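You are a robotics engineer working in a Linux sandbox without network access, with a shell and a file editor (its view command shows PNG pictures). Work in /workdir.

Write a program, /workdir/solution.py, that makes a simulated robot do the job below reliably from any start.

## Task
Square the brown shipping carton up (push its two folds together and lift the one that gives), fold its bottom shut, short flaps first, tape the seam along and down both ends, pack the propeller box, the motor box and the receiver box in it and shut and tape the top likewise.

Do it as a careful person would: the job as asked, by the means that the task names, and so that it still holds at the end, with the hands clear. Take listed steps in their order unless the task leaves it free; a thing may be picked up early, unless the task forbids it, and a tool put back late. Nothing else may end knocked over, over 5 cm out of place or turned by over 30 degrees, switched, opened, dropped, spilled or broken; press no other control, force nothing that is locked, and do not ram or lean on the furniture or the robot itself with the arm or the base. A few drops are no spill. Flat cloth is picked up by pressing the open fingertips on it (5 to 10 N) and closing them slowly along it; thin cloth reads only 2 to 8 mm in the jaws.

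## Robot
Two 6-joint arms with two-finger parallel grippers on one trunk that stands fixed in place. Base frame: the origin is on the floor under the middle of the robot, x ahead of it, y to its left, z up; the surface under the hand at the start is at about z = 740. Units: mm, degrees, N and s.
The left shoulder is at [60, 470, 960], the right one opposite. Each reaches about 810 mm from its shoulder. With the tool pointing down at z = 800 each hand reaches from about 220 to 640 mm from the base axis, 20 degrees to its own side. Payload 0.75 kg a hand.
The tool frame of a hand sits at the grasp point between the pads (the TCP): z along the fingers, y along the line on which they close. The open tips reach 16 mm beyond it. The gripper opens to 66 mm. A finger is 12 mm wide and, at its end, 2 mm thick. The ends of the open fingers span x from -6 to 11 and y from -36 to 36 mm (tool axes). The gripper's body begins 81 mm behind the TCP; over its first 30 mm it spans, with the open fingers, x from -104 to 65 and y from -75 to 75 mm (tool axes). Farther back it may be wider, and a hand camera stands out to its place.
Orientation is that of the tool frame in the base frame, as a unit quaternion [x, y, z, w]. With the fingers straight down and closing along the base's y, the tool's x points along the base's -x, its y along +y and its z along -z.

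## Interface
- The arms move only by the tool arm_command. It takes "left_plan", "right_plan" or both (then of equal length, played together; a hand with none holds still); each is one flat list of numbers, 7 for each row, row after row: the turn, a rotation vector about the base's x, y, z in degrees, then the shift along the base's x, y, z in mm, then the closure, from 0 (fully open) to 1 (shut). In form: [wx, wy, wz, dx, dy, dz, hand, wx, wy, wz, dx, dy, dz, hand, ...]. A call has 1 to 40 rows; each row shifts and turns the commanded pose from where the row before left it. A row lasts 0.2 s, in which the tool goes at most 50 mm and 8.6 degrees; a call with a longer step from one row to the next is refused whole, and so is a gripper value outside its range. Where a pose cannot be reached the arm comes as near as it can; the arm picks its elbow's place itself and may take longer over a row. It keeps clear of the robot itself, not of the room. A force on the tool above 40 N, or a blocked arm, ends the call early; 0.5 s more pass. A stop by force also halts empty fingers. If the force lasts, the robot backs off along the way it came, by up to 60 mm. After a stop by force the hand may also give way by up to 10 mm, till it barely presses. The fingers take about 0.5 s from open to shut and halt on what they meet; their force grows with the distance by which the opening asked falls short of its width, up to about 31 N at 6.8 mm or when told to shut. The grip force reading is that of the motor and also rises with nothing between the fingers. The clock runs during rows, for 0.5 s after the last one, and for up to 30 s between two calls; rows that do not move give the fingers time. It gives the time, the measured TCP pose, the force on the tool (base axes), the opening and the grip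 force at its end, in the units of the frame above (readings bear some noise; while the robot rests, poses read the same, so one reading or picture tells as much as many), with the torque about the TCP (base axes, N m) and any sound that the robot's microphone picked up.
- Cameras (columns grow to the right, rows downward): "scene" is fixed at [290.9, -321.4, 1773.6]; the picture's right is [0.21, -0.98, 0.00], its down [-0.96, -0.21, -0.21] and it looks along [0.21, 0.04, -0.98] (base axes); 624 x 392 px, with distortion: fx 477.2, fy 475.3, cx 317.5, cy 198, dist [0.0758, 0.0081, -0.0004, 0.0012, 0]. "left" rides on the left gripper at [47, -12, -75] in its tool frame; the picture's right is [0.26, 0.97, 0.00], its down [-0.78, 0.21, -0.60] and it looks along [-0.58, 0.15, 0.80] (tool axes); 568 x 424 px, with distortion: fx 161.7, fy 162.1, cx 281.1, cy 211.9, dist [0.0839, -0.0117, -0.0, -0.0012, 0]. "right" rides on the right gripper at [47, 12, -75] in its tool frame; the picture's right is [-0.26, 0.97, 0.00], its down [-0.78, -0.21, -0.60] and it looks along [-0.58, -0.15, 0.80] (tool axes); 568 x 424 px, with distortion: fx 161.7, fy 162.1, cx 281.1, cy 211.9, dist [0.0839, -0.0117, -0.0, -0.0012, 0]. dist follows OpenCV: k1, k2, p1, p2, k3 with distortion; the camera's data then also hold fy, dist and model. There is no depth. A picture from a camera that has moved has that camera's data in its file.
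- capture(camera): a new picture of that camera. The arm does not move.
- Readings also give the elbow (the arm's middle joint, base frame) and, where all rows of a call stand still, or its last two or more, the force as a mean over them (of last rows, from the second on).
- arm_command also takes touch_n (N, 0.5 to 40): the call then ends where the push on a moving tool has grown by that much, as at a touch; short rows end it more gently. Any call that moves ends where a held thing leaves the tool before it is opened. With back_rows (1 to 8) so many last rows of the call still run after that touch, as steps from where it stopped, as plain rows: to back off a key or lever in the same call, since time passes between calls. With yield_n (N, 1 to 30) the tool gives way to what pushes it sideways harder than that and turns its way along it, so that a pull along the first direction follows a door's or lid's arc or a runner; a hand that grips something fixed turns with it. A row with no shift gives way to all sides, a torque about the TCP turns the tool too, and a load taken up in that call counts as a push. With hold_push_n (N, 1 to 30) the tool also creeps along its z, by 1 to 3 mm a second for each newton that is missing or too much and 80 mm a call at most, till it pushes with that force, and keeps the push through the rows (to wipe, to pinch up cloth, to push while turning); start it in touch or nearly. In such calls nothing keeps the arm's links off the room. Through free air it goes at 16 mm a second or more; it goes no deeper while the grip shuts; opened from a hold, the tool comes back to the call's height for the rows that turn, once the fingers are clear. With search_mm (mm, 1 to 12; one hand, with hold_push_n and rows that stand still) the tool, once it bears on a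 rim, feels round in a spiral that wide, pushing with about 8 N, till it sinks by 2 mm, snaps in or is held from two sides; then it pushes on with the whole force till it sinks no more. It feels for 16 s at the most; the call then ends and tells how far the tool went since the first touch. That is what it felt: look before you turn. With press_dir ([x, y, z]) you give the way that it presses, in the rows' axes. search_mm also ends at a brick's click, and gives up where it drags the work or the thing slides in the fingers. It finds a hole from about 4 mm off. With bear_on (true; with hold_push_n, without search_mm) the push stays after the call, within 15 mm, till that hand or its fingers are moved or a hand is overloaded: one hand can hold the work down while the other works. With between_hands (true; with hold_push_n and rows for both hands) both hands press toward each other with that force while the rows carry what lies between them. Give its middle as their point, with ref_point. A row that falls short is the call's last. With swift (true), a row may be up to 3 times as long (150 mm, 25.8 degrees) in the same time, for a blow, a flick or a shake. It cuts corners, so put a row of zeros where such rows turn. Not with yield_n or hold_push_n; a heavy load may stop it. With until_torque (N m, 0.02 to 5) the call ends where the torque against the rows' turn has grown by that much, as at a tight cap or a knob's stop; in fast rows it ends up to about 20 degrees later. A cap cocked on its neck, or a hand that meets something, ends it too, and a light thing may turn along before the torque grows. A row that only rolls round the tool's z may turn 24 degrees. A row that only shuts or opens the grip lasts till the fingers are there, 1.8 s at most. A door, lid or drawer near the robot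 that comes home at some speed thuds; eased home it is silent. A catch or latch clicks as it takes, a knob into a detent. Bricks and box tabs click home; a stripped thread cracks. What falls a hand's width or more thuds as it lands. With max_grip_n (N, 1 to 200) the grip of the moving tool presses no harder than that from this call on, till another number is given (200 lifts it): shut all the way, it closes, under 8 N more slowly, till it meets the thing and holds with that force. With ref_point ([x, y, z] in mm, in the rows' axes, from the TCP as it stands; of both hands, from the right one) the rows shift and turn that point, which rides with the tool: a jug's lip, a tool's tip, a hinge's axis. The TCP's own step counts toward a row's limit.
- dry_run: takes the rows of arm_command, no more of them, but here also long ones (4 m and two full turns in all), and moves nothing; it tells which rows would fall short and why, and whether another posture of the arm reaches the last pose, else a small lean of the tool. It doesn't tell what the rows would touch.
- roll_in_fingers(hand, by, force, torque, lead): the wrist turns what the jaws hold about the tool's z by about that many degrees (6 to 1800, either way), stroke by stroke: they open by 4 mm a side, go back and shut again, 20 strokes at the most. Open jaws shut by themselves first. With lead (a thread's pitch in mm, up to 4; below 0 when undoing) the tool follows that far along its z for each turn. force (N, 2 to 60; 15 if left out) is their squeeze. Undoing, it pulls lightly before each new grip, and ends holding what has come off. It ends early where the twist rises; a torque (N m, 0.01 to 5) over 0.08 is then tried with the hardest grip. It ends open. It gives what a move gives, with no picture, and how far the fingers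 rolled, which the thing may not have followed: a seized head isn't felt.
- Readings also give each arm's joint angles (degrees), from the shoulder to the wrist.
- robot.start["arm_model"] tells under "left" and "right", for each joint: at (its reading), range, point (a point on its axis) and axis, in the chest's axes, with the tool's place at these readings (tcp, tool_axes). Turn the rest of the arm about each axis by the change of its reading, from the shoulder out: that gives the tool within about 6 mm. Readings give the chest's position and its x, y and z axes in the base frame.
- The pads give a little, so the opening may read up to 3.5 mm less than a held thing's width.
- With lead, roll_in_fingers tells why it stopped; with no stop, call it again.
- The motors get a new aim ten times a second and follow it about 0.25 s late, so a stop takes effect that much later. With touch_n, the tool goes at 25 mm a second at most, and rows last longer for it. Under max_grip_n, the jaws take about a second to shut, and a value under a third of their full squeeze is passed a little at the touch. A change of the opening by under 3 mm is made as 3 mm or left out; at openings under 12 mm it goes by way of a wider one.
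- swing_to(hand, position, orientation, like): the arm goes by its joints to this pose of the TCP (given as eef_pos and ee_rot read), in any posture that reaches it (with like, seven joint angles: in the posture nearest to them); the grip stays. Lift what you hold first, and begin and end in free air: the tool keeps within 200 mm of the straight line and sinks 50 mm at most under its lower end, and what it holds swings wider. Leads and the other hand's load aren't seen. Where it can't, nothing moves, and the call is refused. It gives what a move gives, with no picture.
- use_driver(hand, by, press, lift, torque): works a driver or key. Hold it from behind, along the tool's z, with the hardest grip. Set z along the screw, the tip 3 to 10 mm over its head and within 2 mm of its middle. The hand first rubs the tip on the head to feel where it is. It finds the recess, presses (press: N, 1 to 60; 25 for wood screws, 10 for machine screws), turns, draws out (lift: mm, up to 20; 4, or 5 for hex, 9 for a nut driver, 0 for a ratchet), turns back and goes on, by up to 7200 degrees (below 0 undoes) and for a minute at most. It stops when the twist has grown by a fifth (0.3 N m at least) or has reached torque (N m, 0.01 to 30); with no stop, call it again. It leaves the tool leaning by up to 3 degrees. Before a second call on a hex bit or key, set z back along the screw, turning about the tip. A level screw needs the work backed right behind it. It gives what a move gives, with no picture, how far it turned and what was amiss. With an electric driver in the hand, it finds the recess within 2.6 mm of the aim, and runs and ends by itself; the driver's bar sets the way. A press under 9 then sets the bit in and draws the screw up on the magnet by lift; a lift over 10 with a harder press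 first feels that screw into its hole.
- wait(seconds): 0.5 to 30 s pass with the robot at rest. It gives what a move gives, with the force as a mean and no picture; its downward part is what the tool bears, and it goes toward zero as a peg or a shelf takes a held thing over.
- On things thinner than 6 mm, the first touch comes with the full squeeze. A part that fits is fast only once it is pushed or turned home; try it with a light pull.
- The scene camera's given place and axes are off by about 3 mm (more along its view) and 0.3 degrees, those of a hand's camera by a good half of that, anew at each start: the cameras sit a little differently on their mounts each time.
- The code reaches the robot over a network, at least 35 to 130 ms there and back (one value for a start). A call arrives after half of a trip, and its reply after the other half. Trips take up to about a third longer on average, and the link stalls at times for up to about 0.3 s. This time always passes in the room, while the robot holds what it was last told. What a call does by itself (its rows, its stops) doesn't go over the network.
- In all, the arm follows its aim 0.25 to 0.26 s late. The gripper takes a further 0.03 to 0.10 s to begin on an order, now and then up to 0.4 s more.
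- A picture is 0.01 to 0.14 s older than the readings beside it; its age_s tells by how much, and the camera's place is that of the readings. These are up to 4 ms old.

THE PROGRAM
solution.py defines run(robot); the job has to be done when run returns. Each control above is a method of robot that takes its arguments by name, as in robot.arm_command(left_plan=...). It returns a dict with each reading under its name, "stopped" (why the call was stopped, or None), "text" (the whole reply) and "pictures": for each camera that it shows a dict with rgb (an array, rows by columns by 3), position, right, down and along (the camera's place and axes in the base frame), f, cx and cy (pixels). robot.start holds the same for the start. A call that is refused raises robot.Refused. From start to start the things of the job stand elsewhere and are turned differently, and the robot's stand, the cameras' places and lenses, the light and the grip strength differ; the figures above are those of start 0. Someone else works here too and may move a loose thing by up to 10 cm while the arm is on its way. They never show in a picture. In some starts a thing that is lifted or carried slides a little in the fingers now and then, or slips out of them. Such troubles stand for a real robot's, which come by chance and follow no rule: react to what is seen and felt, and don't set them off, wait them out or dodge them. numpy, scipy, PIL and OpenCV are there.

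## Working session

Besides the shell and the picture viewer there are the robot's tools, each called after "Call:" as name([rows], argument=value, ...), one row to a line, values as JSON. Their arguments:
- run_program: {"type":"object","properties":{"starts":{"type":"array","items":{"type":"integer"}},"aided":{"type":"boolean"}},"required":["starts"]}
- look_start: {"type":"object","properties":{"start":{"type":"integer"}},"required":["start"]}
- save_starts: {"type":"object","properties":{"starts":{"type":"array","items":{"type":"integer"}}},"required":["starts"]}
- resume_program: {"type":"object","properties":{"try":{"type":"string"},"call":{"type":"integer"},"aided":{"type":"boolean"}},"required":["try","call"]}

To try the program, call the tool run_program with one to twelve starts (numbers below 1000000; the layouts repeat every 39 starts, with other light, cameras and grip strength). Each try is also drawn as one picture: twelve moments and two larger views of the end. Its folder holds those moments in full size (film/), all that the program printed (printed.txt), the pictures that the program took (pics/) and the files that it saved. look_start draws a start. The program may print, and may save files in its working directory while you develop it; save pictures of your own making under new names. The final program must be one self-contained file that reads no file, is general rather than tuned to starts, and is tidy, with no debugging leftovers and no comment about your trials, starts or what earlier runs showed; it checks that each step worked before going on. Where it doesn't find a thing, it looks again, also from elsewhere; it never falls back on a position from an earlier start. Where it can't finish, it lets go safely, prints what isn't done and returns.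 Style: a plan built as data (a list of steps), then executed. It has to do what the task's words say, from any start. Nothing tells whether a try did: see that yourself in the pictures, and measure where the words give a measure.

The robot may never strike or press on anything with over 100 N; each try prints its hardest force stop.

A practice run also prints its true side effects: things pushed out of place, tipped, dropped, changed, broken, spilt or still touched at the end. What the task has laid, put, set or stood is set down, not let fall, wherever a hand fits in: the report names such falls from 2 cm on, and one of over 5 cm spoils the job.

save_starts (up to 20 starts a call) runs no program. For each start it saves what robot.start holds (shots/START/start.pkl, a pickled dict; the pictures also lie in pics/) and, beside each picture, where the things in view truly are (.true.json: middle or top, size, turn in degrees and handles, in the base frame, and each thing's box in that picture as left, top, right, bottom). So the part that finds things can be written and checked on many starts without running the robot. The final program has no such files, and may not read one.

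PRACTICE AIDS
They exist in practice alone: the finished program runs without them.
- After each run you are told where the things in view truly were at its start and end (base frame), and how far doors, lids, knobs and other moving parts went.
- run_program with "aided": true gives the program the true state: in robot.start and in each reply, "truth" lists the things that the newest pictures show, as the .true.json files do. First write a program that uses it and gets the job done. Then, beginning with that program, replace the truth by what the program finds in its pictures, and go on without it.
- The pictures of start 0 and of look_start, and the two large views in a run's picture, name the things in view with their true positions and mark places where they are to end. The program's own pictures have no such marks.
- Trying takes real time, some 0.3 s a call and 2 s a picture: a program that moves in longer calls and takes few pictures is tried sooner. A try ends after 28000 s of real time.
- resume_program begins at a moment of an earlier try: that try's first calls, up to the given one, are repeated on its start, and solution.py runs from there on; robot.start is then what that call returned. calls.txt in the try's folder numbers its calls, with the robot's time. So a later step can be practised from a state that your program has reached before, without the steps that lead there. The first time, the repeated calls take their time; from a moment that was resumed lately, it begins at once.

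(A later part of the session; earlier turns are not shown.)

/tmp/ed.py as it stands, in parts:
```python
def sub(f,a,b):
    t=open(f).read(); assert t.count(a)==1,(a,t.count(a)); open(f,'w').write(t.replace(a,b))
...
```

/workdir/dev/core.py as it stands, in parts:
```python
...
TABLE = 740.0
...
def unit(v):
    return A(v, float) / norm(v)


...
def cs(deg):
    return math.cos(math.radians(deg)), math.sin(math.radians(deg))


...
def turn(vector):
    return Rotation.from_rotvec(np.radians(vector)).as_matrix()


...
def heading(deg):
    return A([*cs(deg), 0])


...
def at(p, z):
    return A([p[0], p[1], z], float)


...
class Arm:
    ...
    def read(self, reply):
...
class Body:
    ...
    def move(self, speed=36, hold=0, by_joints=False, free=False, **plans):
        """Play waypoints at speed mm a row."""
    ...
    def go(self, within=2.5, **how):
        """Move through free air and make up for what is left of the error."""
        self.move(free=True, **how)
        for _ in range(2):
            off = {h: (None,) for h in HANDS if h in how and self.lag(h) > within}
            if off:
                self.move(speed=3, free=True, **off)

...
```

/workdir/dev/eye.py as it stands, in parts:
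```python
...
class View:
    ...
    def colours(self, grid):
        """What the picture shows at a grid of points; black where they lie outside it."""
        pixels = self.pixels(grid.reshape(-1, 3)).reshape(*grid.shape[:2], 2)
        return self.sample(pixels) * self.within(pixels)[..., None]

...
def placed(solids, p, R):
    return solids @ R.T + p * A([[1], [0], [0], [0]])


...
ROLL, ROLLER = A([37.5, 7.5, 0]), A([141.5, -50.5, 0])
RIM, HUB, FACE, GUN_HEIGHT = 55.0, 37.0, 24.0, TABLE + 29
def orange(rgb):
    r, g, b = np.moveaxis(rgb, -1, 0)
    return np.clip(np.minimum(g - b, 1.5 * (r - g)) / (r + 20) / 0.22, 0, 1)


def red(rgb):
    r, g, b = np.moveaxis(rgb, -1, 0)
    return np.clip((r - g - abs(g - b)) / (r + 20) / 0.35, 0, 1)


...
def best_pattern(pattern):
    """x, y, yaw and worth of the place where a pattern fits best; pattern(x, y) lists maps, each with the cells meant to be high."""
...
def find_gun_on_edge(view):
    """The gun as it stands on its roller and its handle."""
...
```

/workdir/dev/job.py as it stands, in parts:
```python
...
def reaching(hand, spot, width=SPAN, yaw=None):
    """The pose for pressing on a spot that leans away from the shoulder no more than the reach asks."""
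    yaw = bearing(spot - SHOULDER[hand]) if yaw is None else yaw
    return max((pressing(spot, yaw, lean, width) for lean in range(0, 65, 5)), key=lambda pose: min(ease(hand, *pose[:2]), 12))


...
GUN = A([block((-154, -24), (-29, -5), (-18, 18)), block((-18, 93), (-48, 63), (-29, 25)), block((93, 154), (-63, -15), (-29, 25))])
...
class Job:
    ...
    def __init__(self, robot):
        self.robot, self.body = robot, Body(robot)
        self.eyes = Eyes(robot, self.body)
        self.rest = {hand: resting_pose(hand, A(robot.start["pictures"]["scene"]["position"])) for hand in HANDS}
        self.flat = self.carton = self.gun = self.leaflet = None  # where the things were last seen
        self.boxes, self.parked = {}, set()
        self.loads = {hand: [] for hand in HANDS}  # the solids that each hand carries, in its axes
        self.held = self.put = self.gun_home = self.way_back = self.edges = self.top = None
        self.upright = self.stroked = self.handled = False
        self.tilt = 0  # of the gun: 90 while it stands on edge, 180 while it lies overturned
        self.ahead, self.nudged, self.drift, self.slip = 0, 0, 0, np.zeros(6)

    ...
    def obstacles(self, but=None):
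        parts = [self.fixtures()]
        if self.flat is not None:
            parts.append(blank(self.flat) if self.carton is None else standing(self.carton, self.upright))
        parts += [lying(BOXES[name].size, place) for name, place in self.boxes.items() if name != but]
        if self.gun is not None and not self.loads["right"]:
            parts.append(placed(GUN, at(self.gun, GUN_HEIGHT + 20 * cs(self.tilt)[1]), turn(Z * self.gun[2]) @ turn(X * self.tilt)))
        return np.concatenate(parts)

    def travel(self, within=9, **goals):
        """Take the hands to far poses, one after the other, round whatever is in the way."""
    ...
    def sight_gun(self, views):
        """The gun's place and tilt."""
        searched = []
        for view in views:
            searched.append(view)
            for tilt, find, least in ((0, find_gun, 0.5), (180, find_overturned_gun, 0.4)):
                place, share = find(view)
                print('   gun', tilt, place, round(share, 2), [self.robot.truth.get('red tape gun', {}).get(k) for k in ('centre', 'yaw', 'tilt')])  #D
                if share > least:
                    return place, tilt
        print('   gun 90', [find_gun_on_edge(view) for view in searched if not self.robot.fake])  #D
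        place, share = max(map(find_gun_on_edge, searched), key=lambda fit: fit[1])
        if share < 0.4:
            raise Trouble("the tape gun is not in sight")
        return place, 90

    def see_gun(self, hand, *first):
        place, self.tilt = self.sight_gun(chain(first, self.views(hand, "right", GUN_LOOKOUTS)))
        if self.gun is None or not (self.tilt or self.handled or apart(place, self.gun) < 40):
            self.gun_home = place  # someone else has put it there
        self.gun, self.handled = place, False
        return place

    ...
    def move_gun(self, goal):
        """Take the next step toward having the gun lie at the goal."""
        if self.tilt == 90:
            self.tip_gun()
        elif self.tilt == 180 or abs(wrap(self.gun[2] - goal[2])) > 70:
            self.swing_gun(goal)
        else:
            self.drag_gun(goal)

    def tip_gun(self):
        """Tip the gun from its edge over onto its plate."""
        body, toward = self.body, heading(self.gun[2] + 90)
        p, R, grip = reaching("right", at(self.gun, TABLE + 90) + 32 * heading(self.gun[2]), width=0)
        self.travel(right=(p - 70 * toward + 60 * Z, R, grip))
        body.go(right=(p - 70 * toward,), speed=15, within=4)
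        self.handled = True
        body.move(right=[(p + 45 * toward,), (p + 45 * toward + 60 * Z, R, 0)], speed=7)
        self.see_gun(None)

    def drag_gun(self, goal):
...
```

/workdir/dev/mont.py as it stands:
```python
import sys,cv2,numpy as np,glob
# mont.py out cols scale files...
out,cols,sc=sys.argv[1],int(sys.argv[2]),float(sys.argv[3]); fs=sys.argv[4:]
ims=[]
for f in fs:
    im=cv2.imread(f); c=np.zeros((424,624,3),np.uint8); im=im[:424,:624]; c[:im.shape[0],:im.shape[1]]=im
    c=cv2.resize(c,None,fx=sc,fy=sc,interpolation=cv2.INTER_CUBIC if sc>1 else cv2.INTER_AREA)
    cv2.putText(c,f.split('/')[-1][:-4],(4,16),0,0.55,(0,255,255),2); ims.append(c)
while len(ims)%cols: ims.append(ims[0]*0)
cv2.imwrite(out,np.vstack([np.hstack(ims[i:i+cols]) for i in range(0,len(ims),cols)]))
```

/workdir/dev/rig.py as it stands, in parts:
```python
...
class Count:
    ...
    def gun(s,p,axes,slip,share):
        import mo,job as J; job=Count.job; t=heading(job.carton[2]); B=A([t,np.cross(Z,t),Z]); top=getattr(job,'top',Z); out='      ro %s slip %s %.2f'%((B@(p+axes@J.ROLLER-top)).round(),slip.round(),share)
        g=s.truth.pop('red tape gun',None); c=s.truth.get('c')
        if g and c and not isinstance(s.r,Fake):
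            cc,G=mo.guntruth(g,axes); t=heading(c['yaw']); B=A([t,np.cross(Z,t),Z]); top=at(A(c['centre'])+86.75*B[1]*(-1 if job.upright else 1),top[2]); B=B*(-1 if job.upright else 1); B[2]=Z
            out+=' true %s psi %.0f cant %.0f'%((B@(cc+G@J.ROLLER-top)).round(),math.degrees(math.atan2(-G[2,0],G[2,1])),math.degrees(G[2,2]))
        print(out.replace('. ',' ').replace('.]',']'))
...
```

```bash
cd /workdir; cat dev/eye.py
```

```text
from core import *  #D

LONG, SHORT, FLAP, BOARD = 240.0, 170.0, 86.5, 3.5
HINGE_LONG, HINGE_SHORT, TAPE = 50.5, 47.0, 48

# ---------------------------------------------------------------- pictures


class View:
    """A picture with its camera. axes: columns right, down, along."""

    def __init__(self, picture):
        self.rgb = A(picture["rgb"], np.float32)
        self.place = A(picture["position"], float)
        self.axes = Rotation.from_matrix(np.column_stack([picture[k] for k in ("right", "down", "along")])).as_matrix()
        self.lens = A([[picture["f"], 0, picture["cx"]], [0, picture["fy"], picture["cy"]], [0, 0, 1]])
        self.dist = A(picture["dist"], float)
        cast = np.log(cv2.blur(self.rgb, (3, 3)) + 8)
        cast -= cast.mean(2, keepdims=True)
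        plain = cast[(self.rgb.min(2) > 70) & (self.rgb.max(2) < 245) & (np.ptp(cast, axis=2) < 0.3)]
        if len(plain) > 500:
            self.rgb /= np.exp(np.median(plain, 0))

    def pixels(self, points, error=np.zeros(6)):
        """Where points show, the camera being off by error (shift, then turn)."""
        local = (points - self.place - error[:3]) @ turn(error[3:]) @ self.axes
        x, y = local[:, :2].T / np.maximum(local[:, 2], 1e-3)
        k1, k2, p1, p2, _ = self.dist
        r2 = np.minimum(x * x + y * y, 5.0)
        k = 1 + k1 * r2 + k2 * r2 * r2
        bent = np.column_stack([x * k + 2 * p1 * x * y + p2 * (r2 + 2 * x * x), y * k + p1 * (r2 + 2 * y * y) + 2 * p2 * x * y])
        return bent * self.lens[[0, 1], [0, 1]] + self.lens[:2, 2]

    def within(self, pixels, margin=0):
        return ((pixels >= margin) & (pixels <= A(self.rgb.shape[1::-1]) - 1 - margin)).all(-1)

    def sample(self, pixels, image=None):
        flat = pixels.reshape(len(pixels), -1, 2).astype(np.float32)
        values = cv2.remap(self.rgb if image is None else image, flat, None, cv2.INTER_LINEAR, borderMode=cv2.BORDER_REPLICATE)
        return values.reshape(*pixels.shape[:-1], -1)

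    def shift(self, error):
        self.place, self.axes = self.place + error[:3], turn(error[3:]) @ self.axes

    def colours(self, grid):
        """What the picture shows at a grid of points; black where they lie outside it."""
        pixels = self.pixels(grid.reshape(-1, 3)).reshape(*grid.shape[:2], 2)
        return self.sample(pixels) * self.within(pixels)[..., None]

    def plan(self, z, hiding=None):
        """The picture as a map of the plane at this height, on the points of MAP; black where solids hide it."""
        grid = np.dstack([MAP, np.full(MAP.shape[:2], z)])
        plan = self.colours(grid)
        if hiding is not None:
            plan[entry(hiding, self.place, grid.reshape(-1, 3) - self.place).reshape(MAP.shape[:2]) < 1] = 0
        return plan


CELL = 4
MAP = np.dstack(np.meshgrid(np.arange(80, 840, CELL), np.arange(-860, 560, CELL), indexing="ij")).astype(float)


def rectangle(place, length, width):
    """The cells of the map that lie within a rectangle."""
    return (abs((MAP - place[:2]) @ turn(Z * place[2])[:2, :2]) < [length / 2, width / 2]).all(2)


def best_rectangle(score, length, width, yaws):
    """Middle, yaw and worth of the rectangle that holds the most of a map's score and has the least round it."""
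    reach = int(math.hypot(length, width) / 2 / CELL) + 4
    grid = CELL * np.dstack(np.mgrid[-reach:reach + 1, -reach:reach + 1])
    best = None, None, -1
    for yaw in yaws:
        beyond = (abs(grid @ turn(Z * yaw)[:2, :2]) - [length / 2, width / 2]).max(2)
        inside, border = beyond < 0, (beyond > 2) & (beyond < 14)
        worth = cv2.filter2D(score.astype(np.float32), -1, inside / inside.sum() - 0.5 * border / border.sum(),
                             borderType=cv2.BORDER_CONSTANT)
        if worth.max() > best[2]:
            best = MAP.reshape(-1, 2)[worth.argmax()], yaw, worth.max()
    return best


def warmth(rgb):
    return (rgb[..., 0] - rgb[..., 2]) / (rgb[..., 0] + rgb[..., 2] + 40)


def brown(rgb):
    """1 for card, 0 for what is grey."""
    return np.clip(warmth(rgb) / 0.2, 0, 1.2)


def dark(rgb):
    return np.clip((120 - rgb.mean(-1)) / 60, 0, 1)


# A solid is an array of four rows: a corner and the three edges that leave it.

def entry(solids, origin, rays):
    """How far along each ray the first solid is met, in ray lengths."""
    inverses = np.linalg.inv(solids[:, 1:])
    start = np.einsum("si,sij->sj", origin - solids[:, 0], inverses)
    with np.errstate(divide="ignore", invalid="ignore"):
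        pace = 1 / np.einsum("ri,sij->rsj", rays, inverses)
        low, high = -start * pace, (1 - start) * pace
    near, far = np.minimum(low, high).max(2), np.maximum(low, high).min(2)
    return np.where((near < far) & (far > 0), near, np.inf).min(1)


def rim(solids, spacing):
    """Samples along the long edges of solids: which solid, the weights of its rows, and the edge's row."""
    samples = []
    for s, solid in enumerate(solids):
        for row in (1, 2, 3):
            count = round(norm(solid[row]) / spacing)
            for corner in ((0, 0), (0, 1), (1, 0), (1, 1)):
                samples += [(s, row, 1, *np.insert(A(corner, float), row - 1, (i + 0.5) / count)) for i in range(count)]
    samples = A(samples)
    return samples[:, 0].astype(int), samples[:, 2:], samples[:, 1].astype(int)


def block(*spans):
    """The solid between the given ends on x, y and z."""
    low, high = A(spans, float).T
    return np.vstack([low, np.diag(high - low)])


FURNITURE = A([block((-500, 172), (-900, 900), (0, 835)), block((-500, 1500), (-1500, 1500), (0, TABLE))])


def placed(solids, p, R):
    return solids @ R.T + p * A([[1], [0], [0], [0]])


def skin(solids, spacing=16):
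    index, weights, _ = rim(solids, spacing)
    return np.einsum("ni,nij->nj", weights, solids[index])


def distance(points, solids):
    lengths = norm(solids[:, 1:], axis=2)
    local = np.einsum("psj,sij->psi", points[:, None] - solids[:, 0], solids[:, 1:] / lengths[..., None])
    return norm(np.maximum(np.maximum(-local, local - lengths), 0), axis=2).min()


def seek(view, error, points, along, outward, colour, window, darkest=0.3):
    """Look across an edge, at each of its points, for where the colour ends: which were found, their pixels and normals."""
    pixels = view.pixels(points, error)
    tangent = view.pixels(points + along, error) - pixels
    tangent /= norm(tangent, axis=1, keepdims=True)
    normal = tangent[:, ::-1] * [1, -1]
    normal *= np.sign(((view.pixels(points + outward, error) - pixels) * normal).sum(1, keepdims=True))
    offsets = np.arange(-window - 3, window + 3.5, 0.5)
    across = pixels[:, None] + offsets[:, None] * normal[:, None]
    rgb = view.sample(across[:, :, None] + A([-3, -1, 1, 3])[:, None] * tangent[:, None, None]).mean(2)
    fit = colour(rgb)
    drop = (fit[:, 1:-11] + fit[:, 3:-9] - fit[:, 9:-3] - fit[:, 11:-1]) / 2
    best = (drop * (1 - 0.4 * (offsets[6:-6] / window) ** 2)).argmax(1)
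    n = np.arange(len(points))
    near = rgb[n[:, None], best[:, None] + np.arange(13)]
    inner, outer = near[:, 1], near[:, 11]
    step = inner - outer
    share = ((near[:, 2:11] - outer[:, None]) * step[:, None]).sum(2) / ((step ** 2).sum(1)[:, None] + 1)
    offset = offsets[best + 6] + (np.clip(share, 0, 1).sum(1) - 4.5) / 2
    good = (drop[n, best] > 0.4) & (outer.mean(1) >= darkest * inner.mean(1))
    return good, (pixels + offset[:, None] * normal)[good], normal[good]


def outline(view, error, solids, samples, colour, window, hiding=None):
    """Find the solids' outline in a picture: the samples found, their pixels and normals, and how many were sought."""
    index, weights, row = samples
    points = np.einsum("ni,nij->nj", weights, solids[index])
    along = solids[index, row] / norm(solids[index, row], axis=1, keepdims=True)
    origin = view.place + error[:3]
    rays = points - origin
    side = np.cross(rays, along)
    side *= 0.6 / np.maximum(norm(side, axis=1, keepdims=True), 1e-6)
    plus, minus = (np.isfinite(entry(solids, origin, rays + sign * side)) for sign in (1, -1))
    side[plus] *= -1
    pixels = view.pixels(points, error)
    ahead = rays @ view.axes[:, 2] > 0.4 * norm(rays, axis=1)
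    keep = (plus != minus) & ahead & view.within(pixels, 4)
    keep &= ~np.isfinite(entry(solids, origin, rays + side * norm(rays, axis=1, keepdims=True) * 5 / view.lens[0, 0]))
    if hiding is not None:
        keep &= entry(hiding, origin, rays) > 1
    keep = np.flatnonzero(keep)
    if not len(keep):
        return keep, np.zeros((0, 2)), np.zeros((0, 2)), 0
    good, seen, normal = seek(view, error, points[keep], along[keep], side[keep], colour, window)
    return keep[good], seen, normal, len(keep)


Fit = namedtuple("Fit", "values share errors edges")


def match(shape, guess, spread, views, colour=brown, windows=(14, 10, 6, 4, 3, 2), spacing=9, hiding=None):
    """Fit shape(values) to its outline in views, each given as (view, how far its camera may be off in mm and degrees).

    Returns the values, the cameras' errors and the share of the outline that fits."""
    count = len(guess)
    prior = np.r_[guess, np.zeros(6 * len(views))]
    sigma = np.r_[spread, np.repeat([doubt for _, *doubt in views], 3)] + 1e-6
    state, samples = prior.copy(), rim(shape(prior[:count]), spacing)
    for window in windows:
        errors, solids = state[count:].reshape(-1, 6), shape(state[:count])
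        found = [outline(view, error, solids, samples, colour, window, hiding) for (view, *_), error in zip(views, errors)]

        def misses(x):
            solids = shape(x[:count])
            return np.concatenate([
                ((view.pixels(np.einsum("ni,nij->nj", samples[1][k], solids[samples[0][k]]), error) - seen) * normal).sum(1)
                for (view, *_), error, (k, seen, normal, _) in zip(views, x[count:].reshape(-1, 6), found)])

        miss = misses(state)
        loose = np.flatnonzero(sigma > 1e-3)
        slopes = np.column_stack([(misses(state + 0.05 * np.eye(len(state))[i]) - miss) / 0.05 for i in loose])
        step = np.zeros(len(loose))
        for scale in np.geomspace(window, max(window / 6, 0.6), 6):
            weight = 1 / (1 + ((miss + slopes @ step) / scale) ** 2) ** 2 / (2 * max(scale, 1)) ** 2
            normal_matrix = (slopes.T * weight) @ slopes + np.diag(sigma[loose] ** -2)
            step = -np.linalg.solve(normal_matrix, slopes.T @ (weight * miss) + ((state - prior) / sigma ** 2)[loose])
        state[loose] += step
    miss = miss + slopes @ step
    edges = [(np.einsum("ni,nij->nj", samples[1][k], solids[samples[0][k]]), seen, normal) for k, seen, normal, _ in found]
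    return Fit(state[:count], (abs(miss) < 0.6 * window).sum() / max(40, sum(f[3] for f in found)), state[count:].reshape(-1, 6), edges)


# ---------------------------------------------------------------- the carton

def carton_axes(yaw, rise=0):
    """Columns: along the front wall, bottom to top, front to back. rise lifts the bottom end."""
    u = heading(yaw)
    return turn(-rise * u) @ np.column_stack([u, np.cross(Z, u), Z])


def carton(origin, axes, angle, bottom=(0, 0, 0, 0), top=(0, 0, 0, 0)):
    """The twelve boards. origin is the middle of the front wall's outer face; flaps: front, right, back, left, folded inward."""
    k, s = cs(angle)
    corners = A([[-120, 0, 0], [120, 0, 0], [120 + SHORT * k, 0, SHORT * s], [-120 + SHORT * k, 0, SHORT * s]]) + BOARD * Z
    boards = []
    for i, (start, end) in enumerate(zip(corners, np.roll(corners, -1, 0))):
        along, half = unit(end - start), (HINGE_LONG, HINGE_SHORT)[i % 2]
        inward = np.cross(along, Y)
        boards.append([start - half * Y, end - start, 2 * half * Y, -BOARD * inward])
        for sign, fold in ((-1, bottom[i]), (1, top[i])):
            k, s = cs(fold)
            boards.append([start + 3 * along + sign * half * Y, end - start - 6 * along,
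                           FLAP * (sign * k * Y + s * inward), BOARD * (sign * s * Y - k * inward)])
    boards = A(boards) @ axes.T
    boards[:, 0] += origin
    return boards


def blank(values):
    x, y, yaw = values
    return carton(A([x, y, TABLE]), carton_axes(yaw), 2)


def standing(values, shut_below=False):
    """The carton on end: its middle, yaw and wall angle, then the folds of the four flaps that point up."""
    x, y, yaw, angle, *flaps = values
    axes = carton_axes(yaw, 90)
    k, s = cs(angle)
    middle = A([x, y, TABLE + HINGE_LONG + (0 if shut_below else FLAP)])
    origin = middle - axes @ [SHORT / 2 * k, 0, SHORT / 2 * s + BOARD / 2]
    return carton(origin, axes, angle, flaps, [90 * shut_below] * 4)


def silhouette(view, solids):
    corners = solids[:, None, 0] + A(list(product((0, 1), repeat=3))) @ solids[:, 1:]
    mask = np.zeros(view.rgb.shape[:2], np.uint8)
    for points in view.pixels(corners.reshape(-1, 3)).reshape(-1, 8, 2).clip(-2000, 2000):
        cv2.fillConvexPoly(mask, cv2.convexHull(points.round().astype(np.int32)), 1)
    return mask > 0


def card_map(view):
    """1 where a picture shows card, -1 where it shows something else, 0 where it is dark."""
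    tone = warmth(view.rgb)
    return np.where((tone > 0.1) & (tone < 0.55), 1.0, -1.0 * (view.rgb.mean(2) > 60))


def shear_seen(views, place, bend):
    """By about how many degrees a carton has sheared between two hands that bend its short flaps."""
    x, y, yaw, _, front, _, back, _ = place
    maps, worths = [card_map(view) for view in views], {}
    for shear in (0, 20, 35, 50):
        short = 5 if shear else bend
        solids = standing([x, y, yaw + shear, 90 - shear, front, short, back, short])
        worths[shear] = sum(card[silhouette(view, solids)].sum() for view, card in zip(views, maps))
    print('    shear', {k: int(v / 1000) for k, v in worths.items()})  #D
    return max(worths, key=worths.get)


def match_carton(view, guess, spread, shut_below, hiding):
    return match(lambda values: standing(values, shut_below), guess, spread, [(view, 0, 0)],
                 windows=(20, 14, 10, 6, 4, 3, 2), hiding=hiding)


def find_carton(view, guess, spread, shut_below, hiding):
    """Fit the standing carton to a picture; if it is not where it was guessed, breed better guesses by its silhouette."""
    first = match_carton(view, guess, spread, shut_below, hiding)
    if first.share > 0.62:
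        return first
    card, rng, brood = card_map(view), np.random.default_rng(0), guess[None]
    for scale in np.geomspace(1, 0.06, 18):
        steps = scale * rng.normal(size=(100, 8)) * [60, 60, 25, 0 if shut_below else 20, 35, 35, 35, 35]
        brood = np.vstack([brood, brood[rng.integers(len(brood), size=100)] + steps * (rng.random((100, 8)) < 0.6)])
        brood[:, 3:] = brood[:, 3:].clip([25, -45, -10, -45, -10], [120, 90, 95, 90, 95])
        brood = A(sorted(brood, key=lambda v: abs(v - guess)[2:].sum() - card[silhouette(view, standing(v, shut_below))].sum())[:8])
    return max(first, match_carton(view, brood[0], spread, shut_below, hiding), key=lambda fit: fit.share)
< truncated lines 311-336 >
..., 1)).swapaxes(0, 1)
    points = start + np.repeat(np.linspace(0, 1, 7), len(FINGER_EDGES))[:, None] * (end - start)
    shift = np.zeros(3)
    for window in (10, 5, 3):
        found = []
        for view, q in shots:
            p, R = forward(hand, q)
            good, *edge = seek(view, np.r_[R @ shift, 0, 0, 0], p + points @ R.T, (end - start) @ R.T / 20, outward @ R.T, dark, window)
            found.append((view, R, p + points[good] @ R.T, *edge))
        shift = least_squares(
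            lambda x: np.concatenate([gaps(view, np.r_[R @ x, 0, 0, 0], *edge) for view, R, *edge in found] + [x / 2]),
            shift, loss="soft_l1", f_scale=0.5).x
    return shift


def joint_errors(scene, shots, flat):
    """The errors of both arms' joint readings and of the scene camera that make all views of the flat carton agree."""
    middle = A([*flat[:2], TABLE])
    found = [(None, scene, None, match(blank, flat, [0, 0, 0], [(scene, 1, 0.1)], windows=(3, 2)).edges[0])]
    for hand in HANDS:
        for view, q in shots[hand]:
            fit = match(blank, flat, [0, 0, 0], [(view, 15, 4)], windows=(30, 22, 14, 8, 5, 3, 2))
            if fit.share > 0.4:
                found.append((hand, view, q, fit.edges[0]))
    if min(sum(entry[0] == hand for entry in found) for hand in HANDS) < 3:
        raise Trouble("the hands' cameras do not make out the flat carton")
    spread = A([1.2, 0.6, 0.6, 2.5, 2.5, 2.5] * 2 + [3, 3, 4, 0.3, 0.3, 0.3] + [20, 20, 2])

    def misses(x):
        parts = [x / spread]
        for hand, view, q, (points, *edge) in found:
            error = x[12:18]
            if hand:
                (p0, R0), (p, R) = forward(hand, q), forward(hand, q + x[6 * HANDS.index(hand):][:6])
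                error = np.r_[p + R @ R0.T @ (view.place - p0) - view.place, rotvec(R @ R0.T)]
            moved = middle + (points - middle) @ turn(Z * x[20]).T + [x[18], x[19], 0]
            miss = gaps(view, error, moved, *edge)
            parts.append(np.arcsinh(2 * miss) / (8 if hand else 4))
        return np.concatenate(parts)

    result = least_squares(misses, np.zeros(len(spread)), max_nfev=40)
    print('   bundle', result.x, np.median(abs(np.sinh(result.fun[21:] * 8) / 2)), len(found))  #D
    return {"left": result.x[:6], "right": result.x[6:12], "scene": result.x[12:18]}


class Eyes:
    def __init__(self, robot, body):
        self.robot, self.body, self.scene_error, self.mounts = robot, body, np.zeros(6), {}
        for hand in HANDS:
            view, arm = View(robot.start["pictures"][hand]), body[hand]
            self.mounts[hand] = arm.R.T @ (view.place - arm.p), arm.R.T @ view.axes

    def look(self, camera="scene"):
        view = View(self.robot.capture(camera=camera)["pictures"][camera])
        if camera == "scene":
            view.shift(self.scene_error)
        else:
            arm, (place, axes) = self.body[camera], self.mounts[camera]
            view.place, view.axes = arm.p + arm.R @ place, arm.R @ axes
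        return view

    def calibrate(self, scene, shots, flat):
        for hand in HANDS:
            shift = mount_error(hand, shots[hand])
            self.mounts[hand] = self.mounts[hand][0] + shift, self.mounts[hand][1]
            for view, q in shots[hand]:
                view.place = view.place + forward(hand, q)[1] @ shift
        errors = joint_errors(scene, shots, flat)
        self.scene_error = self.scene_error + errors["scene"]
        for hand in HANDS:
            self.body[hand].correct(errors[hand])


def table_grey(plan, middle, radius):
    """How bright the bare table is round a place on a map."""
    cells = plan[(norm(MAP - middle, axis=2) < radius) & (np.ptp(plan, axis=2) < 20) & (plan.min(2) > 60)]
    return np.percentile(cells, 60) if len(cells) else 255


def find_blank(view):
    """x, y and yaw of the flat carton's front wall, or None."""
    plan = view.plan(TABLE + 10)
    tone, hidden = warmth(plan), plan.mean(2) < 0.7 * table_grey(plan, (450, 0), 300)
    card = (tone > 0.1) & (tone < 0.42)
    middle, yaw, worth = best_rectangle(np.maximum(card, 0.4 * hidden), LONG + SHORT, 274, range(-138, -41, 3))
    fit = match(blank, [*(middle - SHORT / 2 * heading(yaw)[:2]), yaw], [15, 15, 4], [(view, 0, 0)], windows=(10, 6, 4, 3, 2),
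                hiding=FURNITURE[:1])
    return fit.values if worth > 0.5 and fit.share > 0.35 else None


def table_edges(view):
    """The x of the table's near edge and the y of its left one, as far as a picture shows them."""
    light = view.plan(TABLE).mean(2)
    light = np.ma.masked_array(np.log(light + 10), light == 0)
    xs, ys = MAP[:, 0, 0], MAP[0, :, 1]

    def steps(rises):
        return (np.ma.median(rises, 1).filled(0) > 0.07) & (rises.count(1) > 35)

    near = steps((light[2:] - light[:-2])[:, (ys > -600) & (ys < 300)])
    left = steps((light[:, :-2] - light[:, 2:])[(xs > 300) & (xs < 740)].T)
    return xs[1:-1][near & (xs[1:-1] < 340)].max(initial=190), ys[1:-1][left & (ys[1:-1] > 270)].min(initial=400)


def find_leaflet(view):
    """The middle and the yaw of the leaflet's foot, or None."""
    plan = view.plan(TABLE)
    neutral, light = np.ptp(plan, axis=2) < 0.17 * plan.mean(2), plan[..., 0]
    ahead = np.max([np.roll(light, cells, 0) for cells in (2, 3, 4)], 0)
    step = neutral & np.roll(neutral, 3, 0) & (light > 1.07 * ahead) & (ahead > 0.7 * table_grey(plan, (450, 0), 300))
    middle, yaw, worth = best_rectangle(step & (MAP[..., 0] > 450), 420, 9, range(-115, -64, 2))
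    return A([middle[0] - 2.5 * CELL, middle[1], yaw]) if worth > 0.12 else None


def leaflet(foot):
    return placed(A([[[-215, 0, 0], [430, 0, 0], [0, 193, 265], [0, 53, -38.6]]]), at(foot, TABLE), turn(Z * foot[2]))


# ---------------------------------------------------------------- the boxes

Kind = namedtuple("Kind", "size hue faintest")
BOXES = {"propeller box": Kind((140, 45, 35), (10, -1, -9), 0.34), "motor box": Kind((90, 48, 40), (-3, -1, 4), 0.08),
         "receiver box": Kind((100, 55, 30), (-4, 5, -1), 0.08)}


def tint(rgb, hue):
    """How strongly colours show a hue."""
    grey, hue = rgb.mean(-1, keepdims=True), unit(hue)
    chroma = (rgb - grey) / (grey + 25)
    return chroma @ hue - norm(np.cross(chroma, hue), axis=-1)


def parcel(size):
    """A box in its own axes, from the middle of its underside."""
    return A([block(*((-0.5, 0.5), (-0.5, 0.5), (0, 1)) * A(size)[:, None])])


def lying(size, place):
    return placed(parcel(size), at(place, TABLE), turn(Z * place[2]))


def paint(kind, grey):
    """What counts as a box's surface: its hue, or print and glare that are brighter than the table's grey."""
    return lambda rgb: np.clip(np.maximum(tint(rgb, kind.hue) / 0.2, (rgb.min(-1) / grey - 1.12) / 0.2), 0, 1)


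def find_box(kind, view, last, hiding):
    """x, y and yaw of a box, or None. It is sought round where it was last, then all over the table."""
    length, width, height = kind.size
    plan = view.plan(TABLE + height, hiding)
    colour = paint(kind, table_grey(plan, (450, 100) if last is None else last[:2], 220))
    strong = np.clip((tint(plan, kind.hue) - kind.faintest) / 0.1, 0, 1).astype(np.float32)
    score = (cv2.morphologyEx(strong, cv2.MORPH_CLOSE, np.ones((5, 5))) + colour(plan)) / 2 + 0.2 * (plan.max(2) == 0)
    regions = [MAP[..., 1] > -350] if last is None else [norm(MAP - last[:2], axis=2) < length / 2 + 130, MAP[..., 1] > -350]

    def fitted(guess):
        scale = view.lens[0, 0] / norm(view.place - at(guess, TABLE + height))
        fit = match(lambda place: lying(kind.size, place), guess, [15, 15, 10], [(view, 0, 0)],
                    paint(kind, table_grey(plan, guess[:2], 130)), [max(2, round(scale * mm)) for mm in (24, 18, 12, 8, 5, 4)], spacing=5)
        top = rectangle(fit.values, length - 6, width - 6) & (plan.max(2) > 0)
        if top.sum() * CELL ** 2 < 0.35 * length * width or strong[top].mean() < 0.06:
            return 0, guess
        print('      cand', fit.values, round(fit.share, 2), strong[top].mean().round(2), score[top].mean().round(2))  #D
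        return fit.share * min(1, score[top].mean() / 0.5), fit.values

    found = [(0, None)] if last is None else [fitted(last)]
    for region in regions:
        for _ in range(2):
            middle, yaw, worth = best_rectangle(score * region, length, width, range(0, 180, 8))
            if worth > 0.2:
                found.append(fitted(A([*middle, yaw])))
            share, place = max(found, key=lambda result: result[0])
            if share > 0.8:
                return place
            region = region & ~rectangle([*middle, yaw], length + 40, width + 40)
    return place if share > 0.5 else None


def inside_shares(view, kind, place, spot):
    """How much of a box's top shows in the carton by its colour, and how much of the spot meant for it is not bare card."""
    length, width, height = kind.size
    plan, inside = view.plan(TABLE + spot[2] + height), rectangle(place, LONG, SHORT)
    under = rectangle(A([*(at(place, 0) + turn(Z * place[2]) @ spot)[:2], place[2]]), width - 12, length - 12)
    light = np.log(plan + 8) - np.median(np.log(plan + 8)[inside], 0)
    lit = plan.max(2) > 70  # not hidden by a finger
    unlike = lit & ((np.ptp(light, axis=2) > 0.15) | (light.mean(2) > 0.35))
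    coloured = inside & unlike & (tint(plan, kind.hue) > kind.faintest + 0.08)
    print('    inside', round(coloured.sum() * CELL ** 2 / (length * width), 2), round(unlike[under].mean() / max(lit[under].mean(), 0.6), 2))  #D
    return coloured.sum() * CELL ** 2 / (length * width), unlike[under].mean() / max(lit[under].mean(), 0.6)


# ---------------------------------------------------------------- the tape gun

ROLL, ROLLER = A([37.5, 7.5, 0]), A([141.5, -50.5, 0])
RIM, HUB, FACE, GUN_HEIGHT = 55.0, 37.0, 24.0, TABLE + 29


def orange(rgb):
    r, g, b = np.moveaxis(rgb, -1, 0)
    return np.clip(np.minimum(g - b, 1.5 * (r - g)) / (r + 20) / 0.22, 0, 1)


def red(rgb):
    r, g, b = np.moveaxis(rgb, -1, 0)
    return np.clip((r - g - abs(g - b)) / (r + 20) / 0.35, 0, 1)


def gun_edges(eye):
    """Edges of the tape gun seen from a place, in its own axes: (points, along, outward, colour) for each kind."""
    radial = A([heading(a) for a in range(0, 360, 6)])
    round_, toward = np.cross(Z, radial), (eye - ROLL) * [1, 1, 0]
    far = radial @ toward < RIM
    edges = [(ROLL + FACE * Z + HUB * radial, round_, -radial, orange),
             ((ROLL + FACE * Z + RIM * radial)[far], round_[far], radial[far], orange)]
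    for side in (1, -1):
        if norm(toward) > RIM + 10:
            out = heading(bearing(toward) + side * math.degrees(math.acos(RIM / norm(toward))))
            edges.append((ROLL + RIM * out + np.outer(np.arange(-18, 20, 4), Z), Z, out, orange))
        corner = A([0, -17.3 + side * 10, 15.5]) if side * (eye[1] + 17) < 12 else A([0, -17 + side * 11.5, -14])
        edges.append((corner + np.outer(np.r_[-48:-28:3, -145:-50:12], X), X, side * Y, red))
    edges.append((A([-25.5, -17, 16]) + np.outer([-6, -3, 0, 3, 6], Y), Y, X, red))
    return edges


def match_gun(view, pose, values, spread, windows):
    """Fit pose(values), the gun's place and axes, to a picture. Returns the values and how well its edges fit."""
    for window in windows:
        p, R = pose(values)
        found = []
        for points, along, outward, colour in gun_edges(R.T @ (view.place - p)):
            world = p + points @ R.T
            keep = view.within(view.pixels(world), 3) & ((world - view.place) @ view.axes[:, 2] > 20)
            along, outward = (np.broadcast_to(v, points.shape)[keep] @ R.T / 2 for v in (along, outward))
            good, *edge = seek(view, np.zeros(6), world[keep], along, outward, colour, window, 0) if keep.any() else (keep[:0], *np.zeros((2, 0, 2)))
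            found.append((points[keep][good], *edge))
        points, seen, normal = map(np.concatenate, zip(*found))

        def misses(x):
            p, R = pose(x)
            return gaps(view, np.zeros(6), p + points @ R.T, seen, normal)

        scale = max(window / 4, 0.7)
        values = least_squares(lambda x: np.r_[np.arcsinh(misses(x) / scale), x / spread], values, max_nfev=12).x
    return values, (abs(misses(values)) < 2.5).sum() / 140


def find_gun(view):
    """x, y and yaw of the tape gun as it lies on the table, and how well it fits."""
    plan = view.plan(GUN_HEIGHT + FACE)
    hub, _, worth = best_rectangle(cv2.erode(red(plan), np.ones((3, 3))), 50, 50, [0])
    handle = red(view.plan(GUN_HEIGHT + 10)).astype(np.float32)

    def cover(yaw):
        points = hub + ((np.outer(np.arange(-145, -30, 8), X) - 17 * Y - ROLL) @ turn(Z * yaw).T)[:, :2]
        return view.sample((points - MAP[0, 0])[:, ::-1] / CELL, handle).mean()

    yaws = max(range(-180, 180, 4), key=cover) + np.arange(-20, 21, 2)
    covers = A([cover(yaw) for yaw in yaws])
    yaw = np.median(yaws[covers >= 0.9 * covers.max()])
    guess = A([*(hub - (turn(Z * yaw) @ ROLL)[:2]), yaw])
    if worth < 0.3 or covers.max() < 0.3:
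        return guess, 0
    change, share = match_gun(view, lambda x: (at(guess + x, GUN_HEIGHT), turn(Z * (guess + x)[2])), np.zeros(3), A([10, 10, 6]), (10, 6, 3, 2))
    return guess + change, share


def best_pattern(pattern):
    """x, y, yaw and worth of the place where a pattern fits best; pattern(x, y) lists maps, each with the cells meant to be high."""
    grid, fits = CELL * np.dstack(np.mgrid[-42:43, -42:43]), []
    for yaw in range(-180, 180, 4):
        parts = pattern(*np.moveaxis(grid @ turn(Z * yaw)[:2, :2], 2, 0))
        worth = np.prod([cv2.filter2D(score.astype(np.float32), -1, cells / cells.sum()) for score, cells in parts], 0)
        fits.append((A([*MAP.reshape(-1, 2)[worth.argmax()], yaw]), worth.max()))
    return max(fits, key=lambda fit: fit[1])


def find_overturned_gun(view):
    """The gun as it lies on its other side, where its steel plate hides half of the roll."""
    plan = view.plan(GUN_HEIGHT + 14)
    reds, oranges = red(plan), orange(plan)
    plain = (plan.min(2) > 60) * (1 - reds) * (1 - oranges)

    def pattern(x, y):
        radius, handle = np.where(y < -24, np.hypot(x - ROLL[0], y + ROLL[1]), 99), np.where(abs(x + 103) < 48, abs(y - 17), 99)
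        return [(reds, handle < 12), (1 - reds, abs(handle - 34) < 8), (plain, np.hypot(x / 3 - 6, y - 6) < 20),
                (reds, radius < HUB - 3), (oranges, (radius > HUB + 3) & (radius < RIM))]

    return best_pattern(pattern)


def find_gun_on_edge(view):
    """The gun as it stands on its roller and its handle."""
    reds, crown = red(view.plan(TABLE + 32)), view.plan(TABLE + 100)
    tape = orange(crown) * (1 - red(crown))

    def pattern(x, y):
        handle, roll = np.where(abs(x + 92) < 60, abs(y), 99), np.where(abs(x - 32) < 30, abs(y), 99)
        return [(reds, handle < 17), (1 - reds, abs(handle - 36) < 10), (tape, roll < 22)]

    return best_pattern(pattern)
```

View /workdir/runs/104_start55/film/01_530s.png

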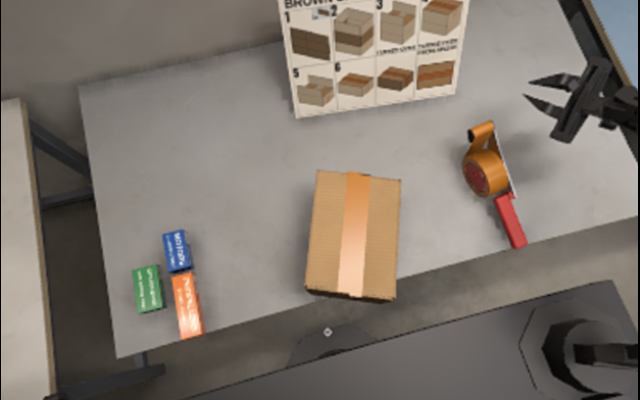

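```bash
cd /workdir; ls runs/104_start55/pics | head -40; head -40 runs/104_start55/log.txt | cut -c1-200
```

```text
345_right.json
345_right.png
351_right.json
351_right.png
359_scene.json
359_scene.png
360_right.json
360_right.png
364_scene.json
364_scene.png
366_right.json
366_right.png
368_right.json
368_right.png
370_right.json
370_right.png
376_scene.json
376_scene.png
378_right.json
378_right.png
380_right.json
380_right.png
382_right.json
382_right.png
384_scene.json
384_scene.png
386_right.json
386_right.png
388_right.json
388_right.png
390_right.json
390_right.png
395_scene.json
395_scene.png
397_right.json
397_right.png
399_right.json
399_right.png
401_right.json
401_right.png
@@@@ out 0.2
[300 514s]  R p[464 -601 849] e[-1 1 -3] r[0 1 0] F[-6 3 2] w66
   gun 0 [ 529.  -563.2   18. ] 0.99 [[520.0, -569.0, 769.0], 16.0, 0]
[302 515s]  R p[465 -603 850] e[0 -1 -2] r[0 0 0] F[2 0 -5] w66
[303 518s]  R p[481 -596 759] e[-4 -1 -3] r[0 0 0] F[-6 2 4] w66
[304 518s]  R p[484 -595 760] e[-1 0 -2] r[0 0 0] F[-4 2 2] w66
[305 520s]  R p[486 -597 762] e[1 -1 0] r[0 0 0] F[2 -1 -1] w22
[306 525s]  R p[543 -577 961] e[1 0 -1] r[1 0 0] F[2 0 -10] w22
      ro [-470  295   60] slip [-4 -0 -5  0  1 -2] 0.59 true [-468  302   62] psi -105 cant 57
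[308 528s]  R p[572 -507 1004] e[2 2 1] r[0 -1 1] F[-8 4 -4] w22
[309 529s]  R p[571 -509 1001] e[1 -1 -1] r[0 0 0] F[9 -3 -6] w22
[310 530s] thud R p[570 -508 1005] e[0 0 2] r[1 0 -1] F[5 0 -2] w22
[311 532s]  R p[570 -509 1005] e[1 0 2] r[1 0 -1] F[4 -1 -3] w25
[312 533s]  R p[570 -509 1007] e[1 -1 4] r[1 0 -1] F[4 0 -3] w33
[313 535s]  R p[570 -509 1007] e[1 -1 4] r[1 0 -1] F[4 0 -3] w0
@@ fell [[440.0, -464.0, 789.0], 10.0, 90]
[316 536s]  R p[570 -509 1002] e[0 0 -5] r[0 1 0] F[2 -1 3] w22
[317 538s]  R p[552 -520 1065] e[-1 0 -5] r[0 1 0] F[1 1 -4] w22
[318 543s]  R p[237 -441 1052] e[-3 -1 2] r[0 0 0] F[4 1 4] w22
   gun 0 [ 434.6 -461.3 -174.9] 0.29 [[440.0, -464.0, 789.0], 10.0, 90]
   gun 180 [ 440. -432.   28.] 0.32 [[440.0, -464.0, 789.0], 10.0, 90]
[320 546s]  R p[289 -568 996] e[-1 2 -4] r[0 0 0] F[-5 2 -3] w66
   gun 0 [ 361.9 -487.5   -6. ] 0 [[440.0, -464.0, 789.0], 10.0, 90]
   gun 180 [ 480. -484. -152.] 0.02 [[440.0, -464.0, 789.0], 10.0, 90]
[322 549s]  R p[330 -401 998] e[0 -1 -2] r[0 0 0] F[-7 -2 -3] w66
   gun 0 [ 431.3 -456.2 -176.5] 0.24 [[440.0, -464.0, 789.0], 10.0, 90]
   gun 180 [ 440. -428.   32.] 0.21 [[440.0, -464.0, 789.0], 10.0, 90]
[324 553s]  R p[332 -702 999] e[2 -2 -1] r[0 0 0] F[-8 5 -3] w66
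   gun 0 [ 373.8 -494.5  177. ] 0 [[440.0, -464.0, 789.0], 10.0, 90]
   gun 180 [ 372. -524. -156.] 0.01 [[440.0, -464.0, 789.0], 10.0, 90]
   gun 90 [(array([ 448., -464.,    8.]), np.float32(0.88172024)), (array([ 476., -460.,   12.]), np.float32(0.513023)), (array([ 452., -464.,    8.]), np.float32(0.8877422)), (array([ 444., -472.,   
[326 562s]  R p[491 -527 904] e[-2 2 -2] r[0 0 0] F[1 0 4] w0
[327 563s]  R p[492 -528 846] e[-1 1 0] r[0 0 0] F[2 1 3] w0
[328 569s]  R p[478 -416 904] e[1 -1 -2] r[0 0 0] F[1 1 -5] w66
[329 572s]  R p[238 -442 1054] e[-2 -2 4] r[0 -1 0] F[3 1 4] w66
   gun 0 [ 420.2 -371.6 -148.2] 0.23 [[426.0, -367.0, 789.0], 34.0, 90]
   gun 180 [ 412. -340.   56.] 0.35 [[426.0, -367.0, 789.0], 34.0, 90]
[331 575s]  R p[293 -572 998] e[3 -2 -2] r[0 0 0] F[-6 2 -3] w66
   gun 0 [ 480.4 -353.9   10. ] 0 [[426.0, -367.0, 789.0], 34.0, 90]
   gun 180 [ 828. -436. -120.] 0.0 [[426.0, -367.0, 789.0], 34.0, 90]
```

```bash
cd /workdir; ls runs/104_start55/pics/*.png | head -8; ls runs/104_start55/pics/*.png | wc -l; python3 dev/mont.py v/a.png 3 0.9 runs/104_start55/pics/345_right.png runs/104_start55/pics/351_right.png runs/104_start55/pics/360_right.png runs/104_start55/pics/366_right.png runs/104_start55/pics/368_right.png runs/104_start55/pics/370_right.png
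```

```text
runs/104_start55/pics/345_right.png
runs/104_start55/pics/351_right.png
runs/104_start55/pics/359_scene.png
runs/104_start55/pics/360_right.png
runs/104_start55/pics/364_scene.png
runs/104_start55/pics/366_right.png
runs/104_start55/pics/368_right.png
runs/104_start55/pics/370_right.png
42
```

View /workdir/v/a.png

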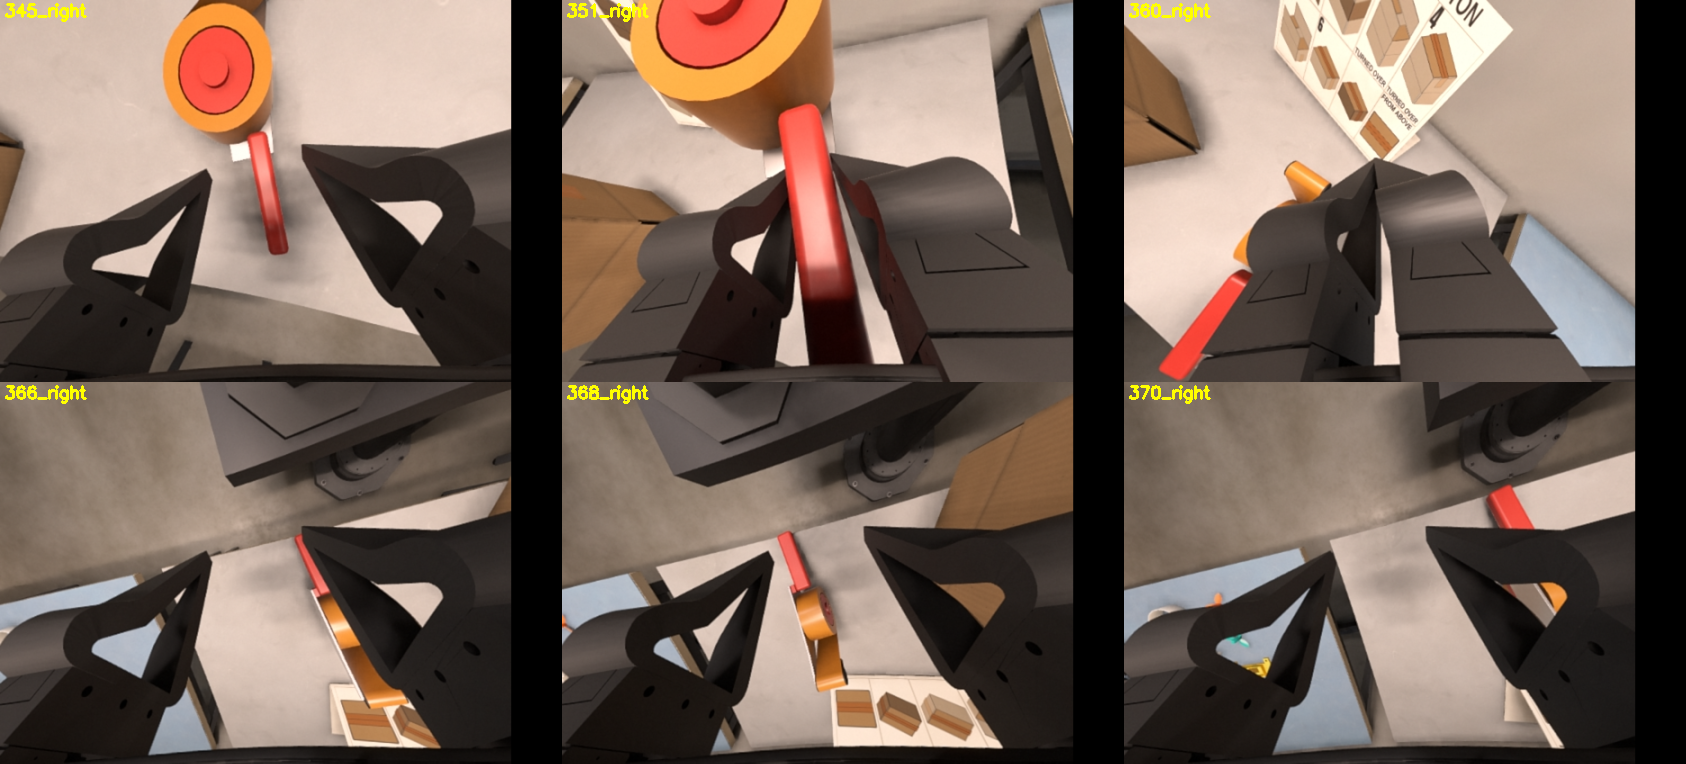

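```bash
cd /workdir; cat /tmp/ed.py; cat dev/pics.py; cat > /tmp/e1.py <<'EOF'
exec(open('/tmp/ed.py').read())
sub(EY,'''def find_gun_on_edge(view):
    """The gun as it stands on its roller and its handle."""''','''def find_gun_on_edge(view):
    """The gun as it stands on edge, on the tail of its handle and on its roll or its roller."""''')
sub(EY,'''        handle, roll = np.where(abs(x + 92) < 60, abs(y), 99), np.where(abs(x - 32) < 30, abs(y), 99)
        return [(reds, handle < 17), (1 - reds, abs(handle - 36) < 10), (tape, roll < 22)]

    return best_pattern(pattern)
''','''        handle, roll = np.where(abs(x + 88) < 60, abs(y), 99), np.where(abs(x - ROLL[0]) < 30, abs(y), 99)
        return [(reds, handle < 17), (1 - reds, abs(handle - 36) < 10), (tape, roll < 22)]

    return best_pattern(pattern)


def plate_side(views, place):
    """1 if a gun that stands on edge has its steel plate on its left, else -1; the other side shows the red hub."""
    ahead, left, vote = heading(place[2]), heading(place[2] + 90), 0
    hub, steps = at(place, TABLE + RIM) + ROLL[0] * ahead, np.arange(-12, 13, 4)[:, None]
    for view in views:
        facing = unit(view.place - hub) @ left
        rgb = view.colours(hub + np.sign(facing) * FACE * left + steps * ahead + steps[:, None] * Z)
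        steel = (rgb.min(2) > 70) * (1 - red(rgb)) * (1 - orange(rgb))
        print('    side', round(facing, 2), round(steel.mean(), 2), round(red(rgb).mean(), 2))  #D
        vote += facing * abs(facing) * (steel - red(rgb)).mean()
    return 1 if vote > 0 else -1
''')
sub(J,'''        return place, 90
''','''        return place, 90 * plate_side(searched, place)
''')
sub(J,'''  # of the gun: 90 while it stands on edge, 180 while it lies overturned''','''  # of the gun about its length: 90 or -90 while it stands on edge, 180 while it lies overturned''')
sub(J,'''            parts.append(placed(GUN, at(self.gun, GUN_HEIGHT + 20 * cs(self.tilt)[1]), turn(Z * self.gun[2]) @ turn(X * self.tilt)))
''','''            axes = turn(Z * self.gun[2]) @ turn(-20 * (self.tilt < 0) * Y) @ turn(X * self.tilt)
            parts.append(placed(GUN, at(self.gun, GUN_HEIGHT + 20 * abs(axes[2, 1])), axes))
''')
sub(J,'''        if self.tilt == 90:
            self.tip_gun()''','''        if abs(self.tilt) == 90:
            self.tip_gun()''')
sub(J,'''        body, toward = self.body, heading(self.gun[2] + 90)
        p, R, grip = reaching("right", at(self.gun, TABLE + 90) + 32 * heading(self.gun[2]), width=0)
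        self.travel(right=(p - 70 * toward + 60 * Z, R, grip))
        body.go(right=(p - 70 * toward,), speed=15, within=4)
        self.handled = True
        body.move(right=[(p + 45 * toward,), (p + 45 * toward + 60 * Z, R, 0)], speed=7)
        self.see_gun(None)
''','''        body, toward = self.body, heading(self.gun[2] + self.tilt)
        p, R, grip = reaching("right", at(self.gun, TABLE + 92) + 30 * heading(self.gun[2]), width=0)
        self.travel(right=(p - 60 * toward + 80 * Z, R, grip))
        body.go(right=(p - 60 * toward,), speed=15, within=4)
        self.handled = True
        body.move(right=[(p + 15 * toward,), (p + 80 * Z,)], speed=7)
        self.see_gun(None)
''')
EOF
python3 /tmp/e1.py; cat > /tmp/t1.py <<'EOF'
import sys; sys.path.insert(0,'/workdir/dev')
from pics import *
import eye,glob
EOF

```

```text
def sub(f,a,b):
    t=open(f).read(); assert t.count(a)==1,(a,t.count(a)); open(f,'w').write(t.replace(a,b))
C='/workdir/dev/core.py'; J='/workdir/dev/job.py'; EY='/workdir/dev/eye.py'
import sys,json,glob; sys.path.insert(0,'/workdir/dev')
from rig import *; from job import *
def load(f):
    d=json.load(open(f[:-4]+'.json')); d['rgb']=cv2.imread(f)[:,:,::-1]; return View(d)
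def calibrated(f):
    """the view of a saved picture as the program had it"""
    import os
    d=os.path.dirname(os.path.dirname(f)); job=pickle.load(open(glob.glob(d+'/0_*.pkl')[0],'rb')); v=load(f); cam=f[:-4].split('_')[-1]
    if cam=='scene': v.shift(job.eyes.scene_error); return v
    place,axes=job.eyes.mounts[cam]; R=v.axes@axes.T; p=v.place-R@A([47,-12*SIDE[cam],-75.]); q=inverse(cam,p,R)
    p,R=forward(cam,q+job.body[cam].offset); v.place,v.axes=p+R@place,R@axes; return v
```

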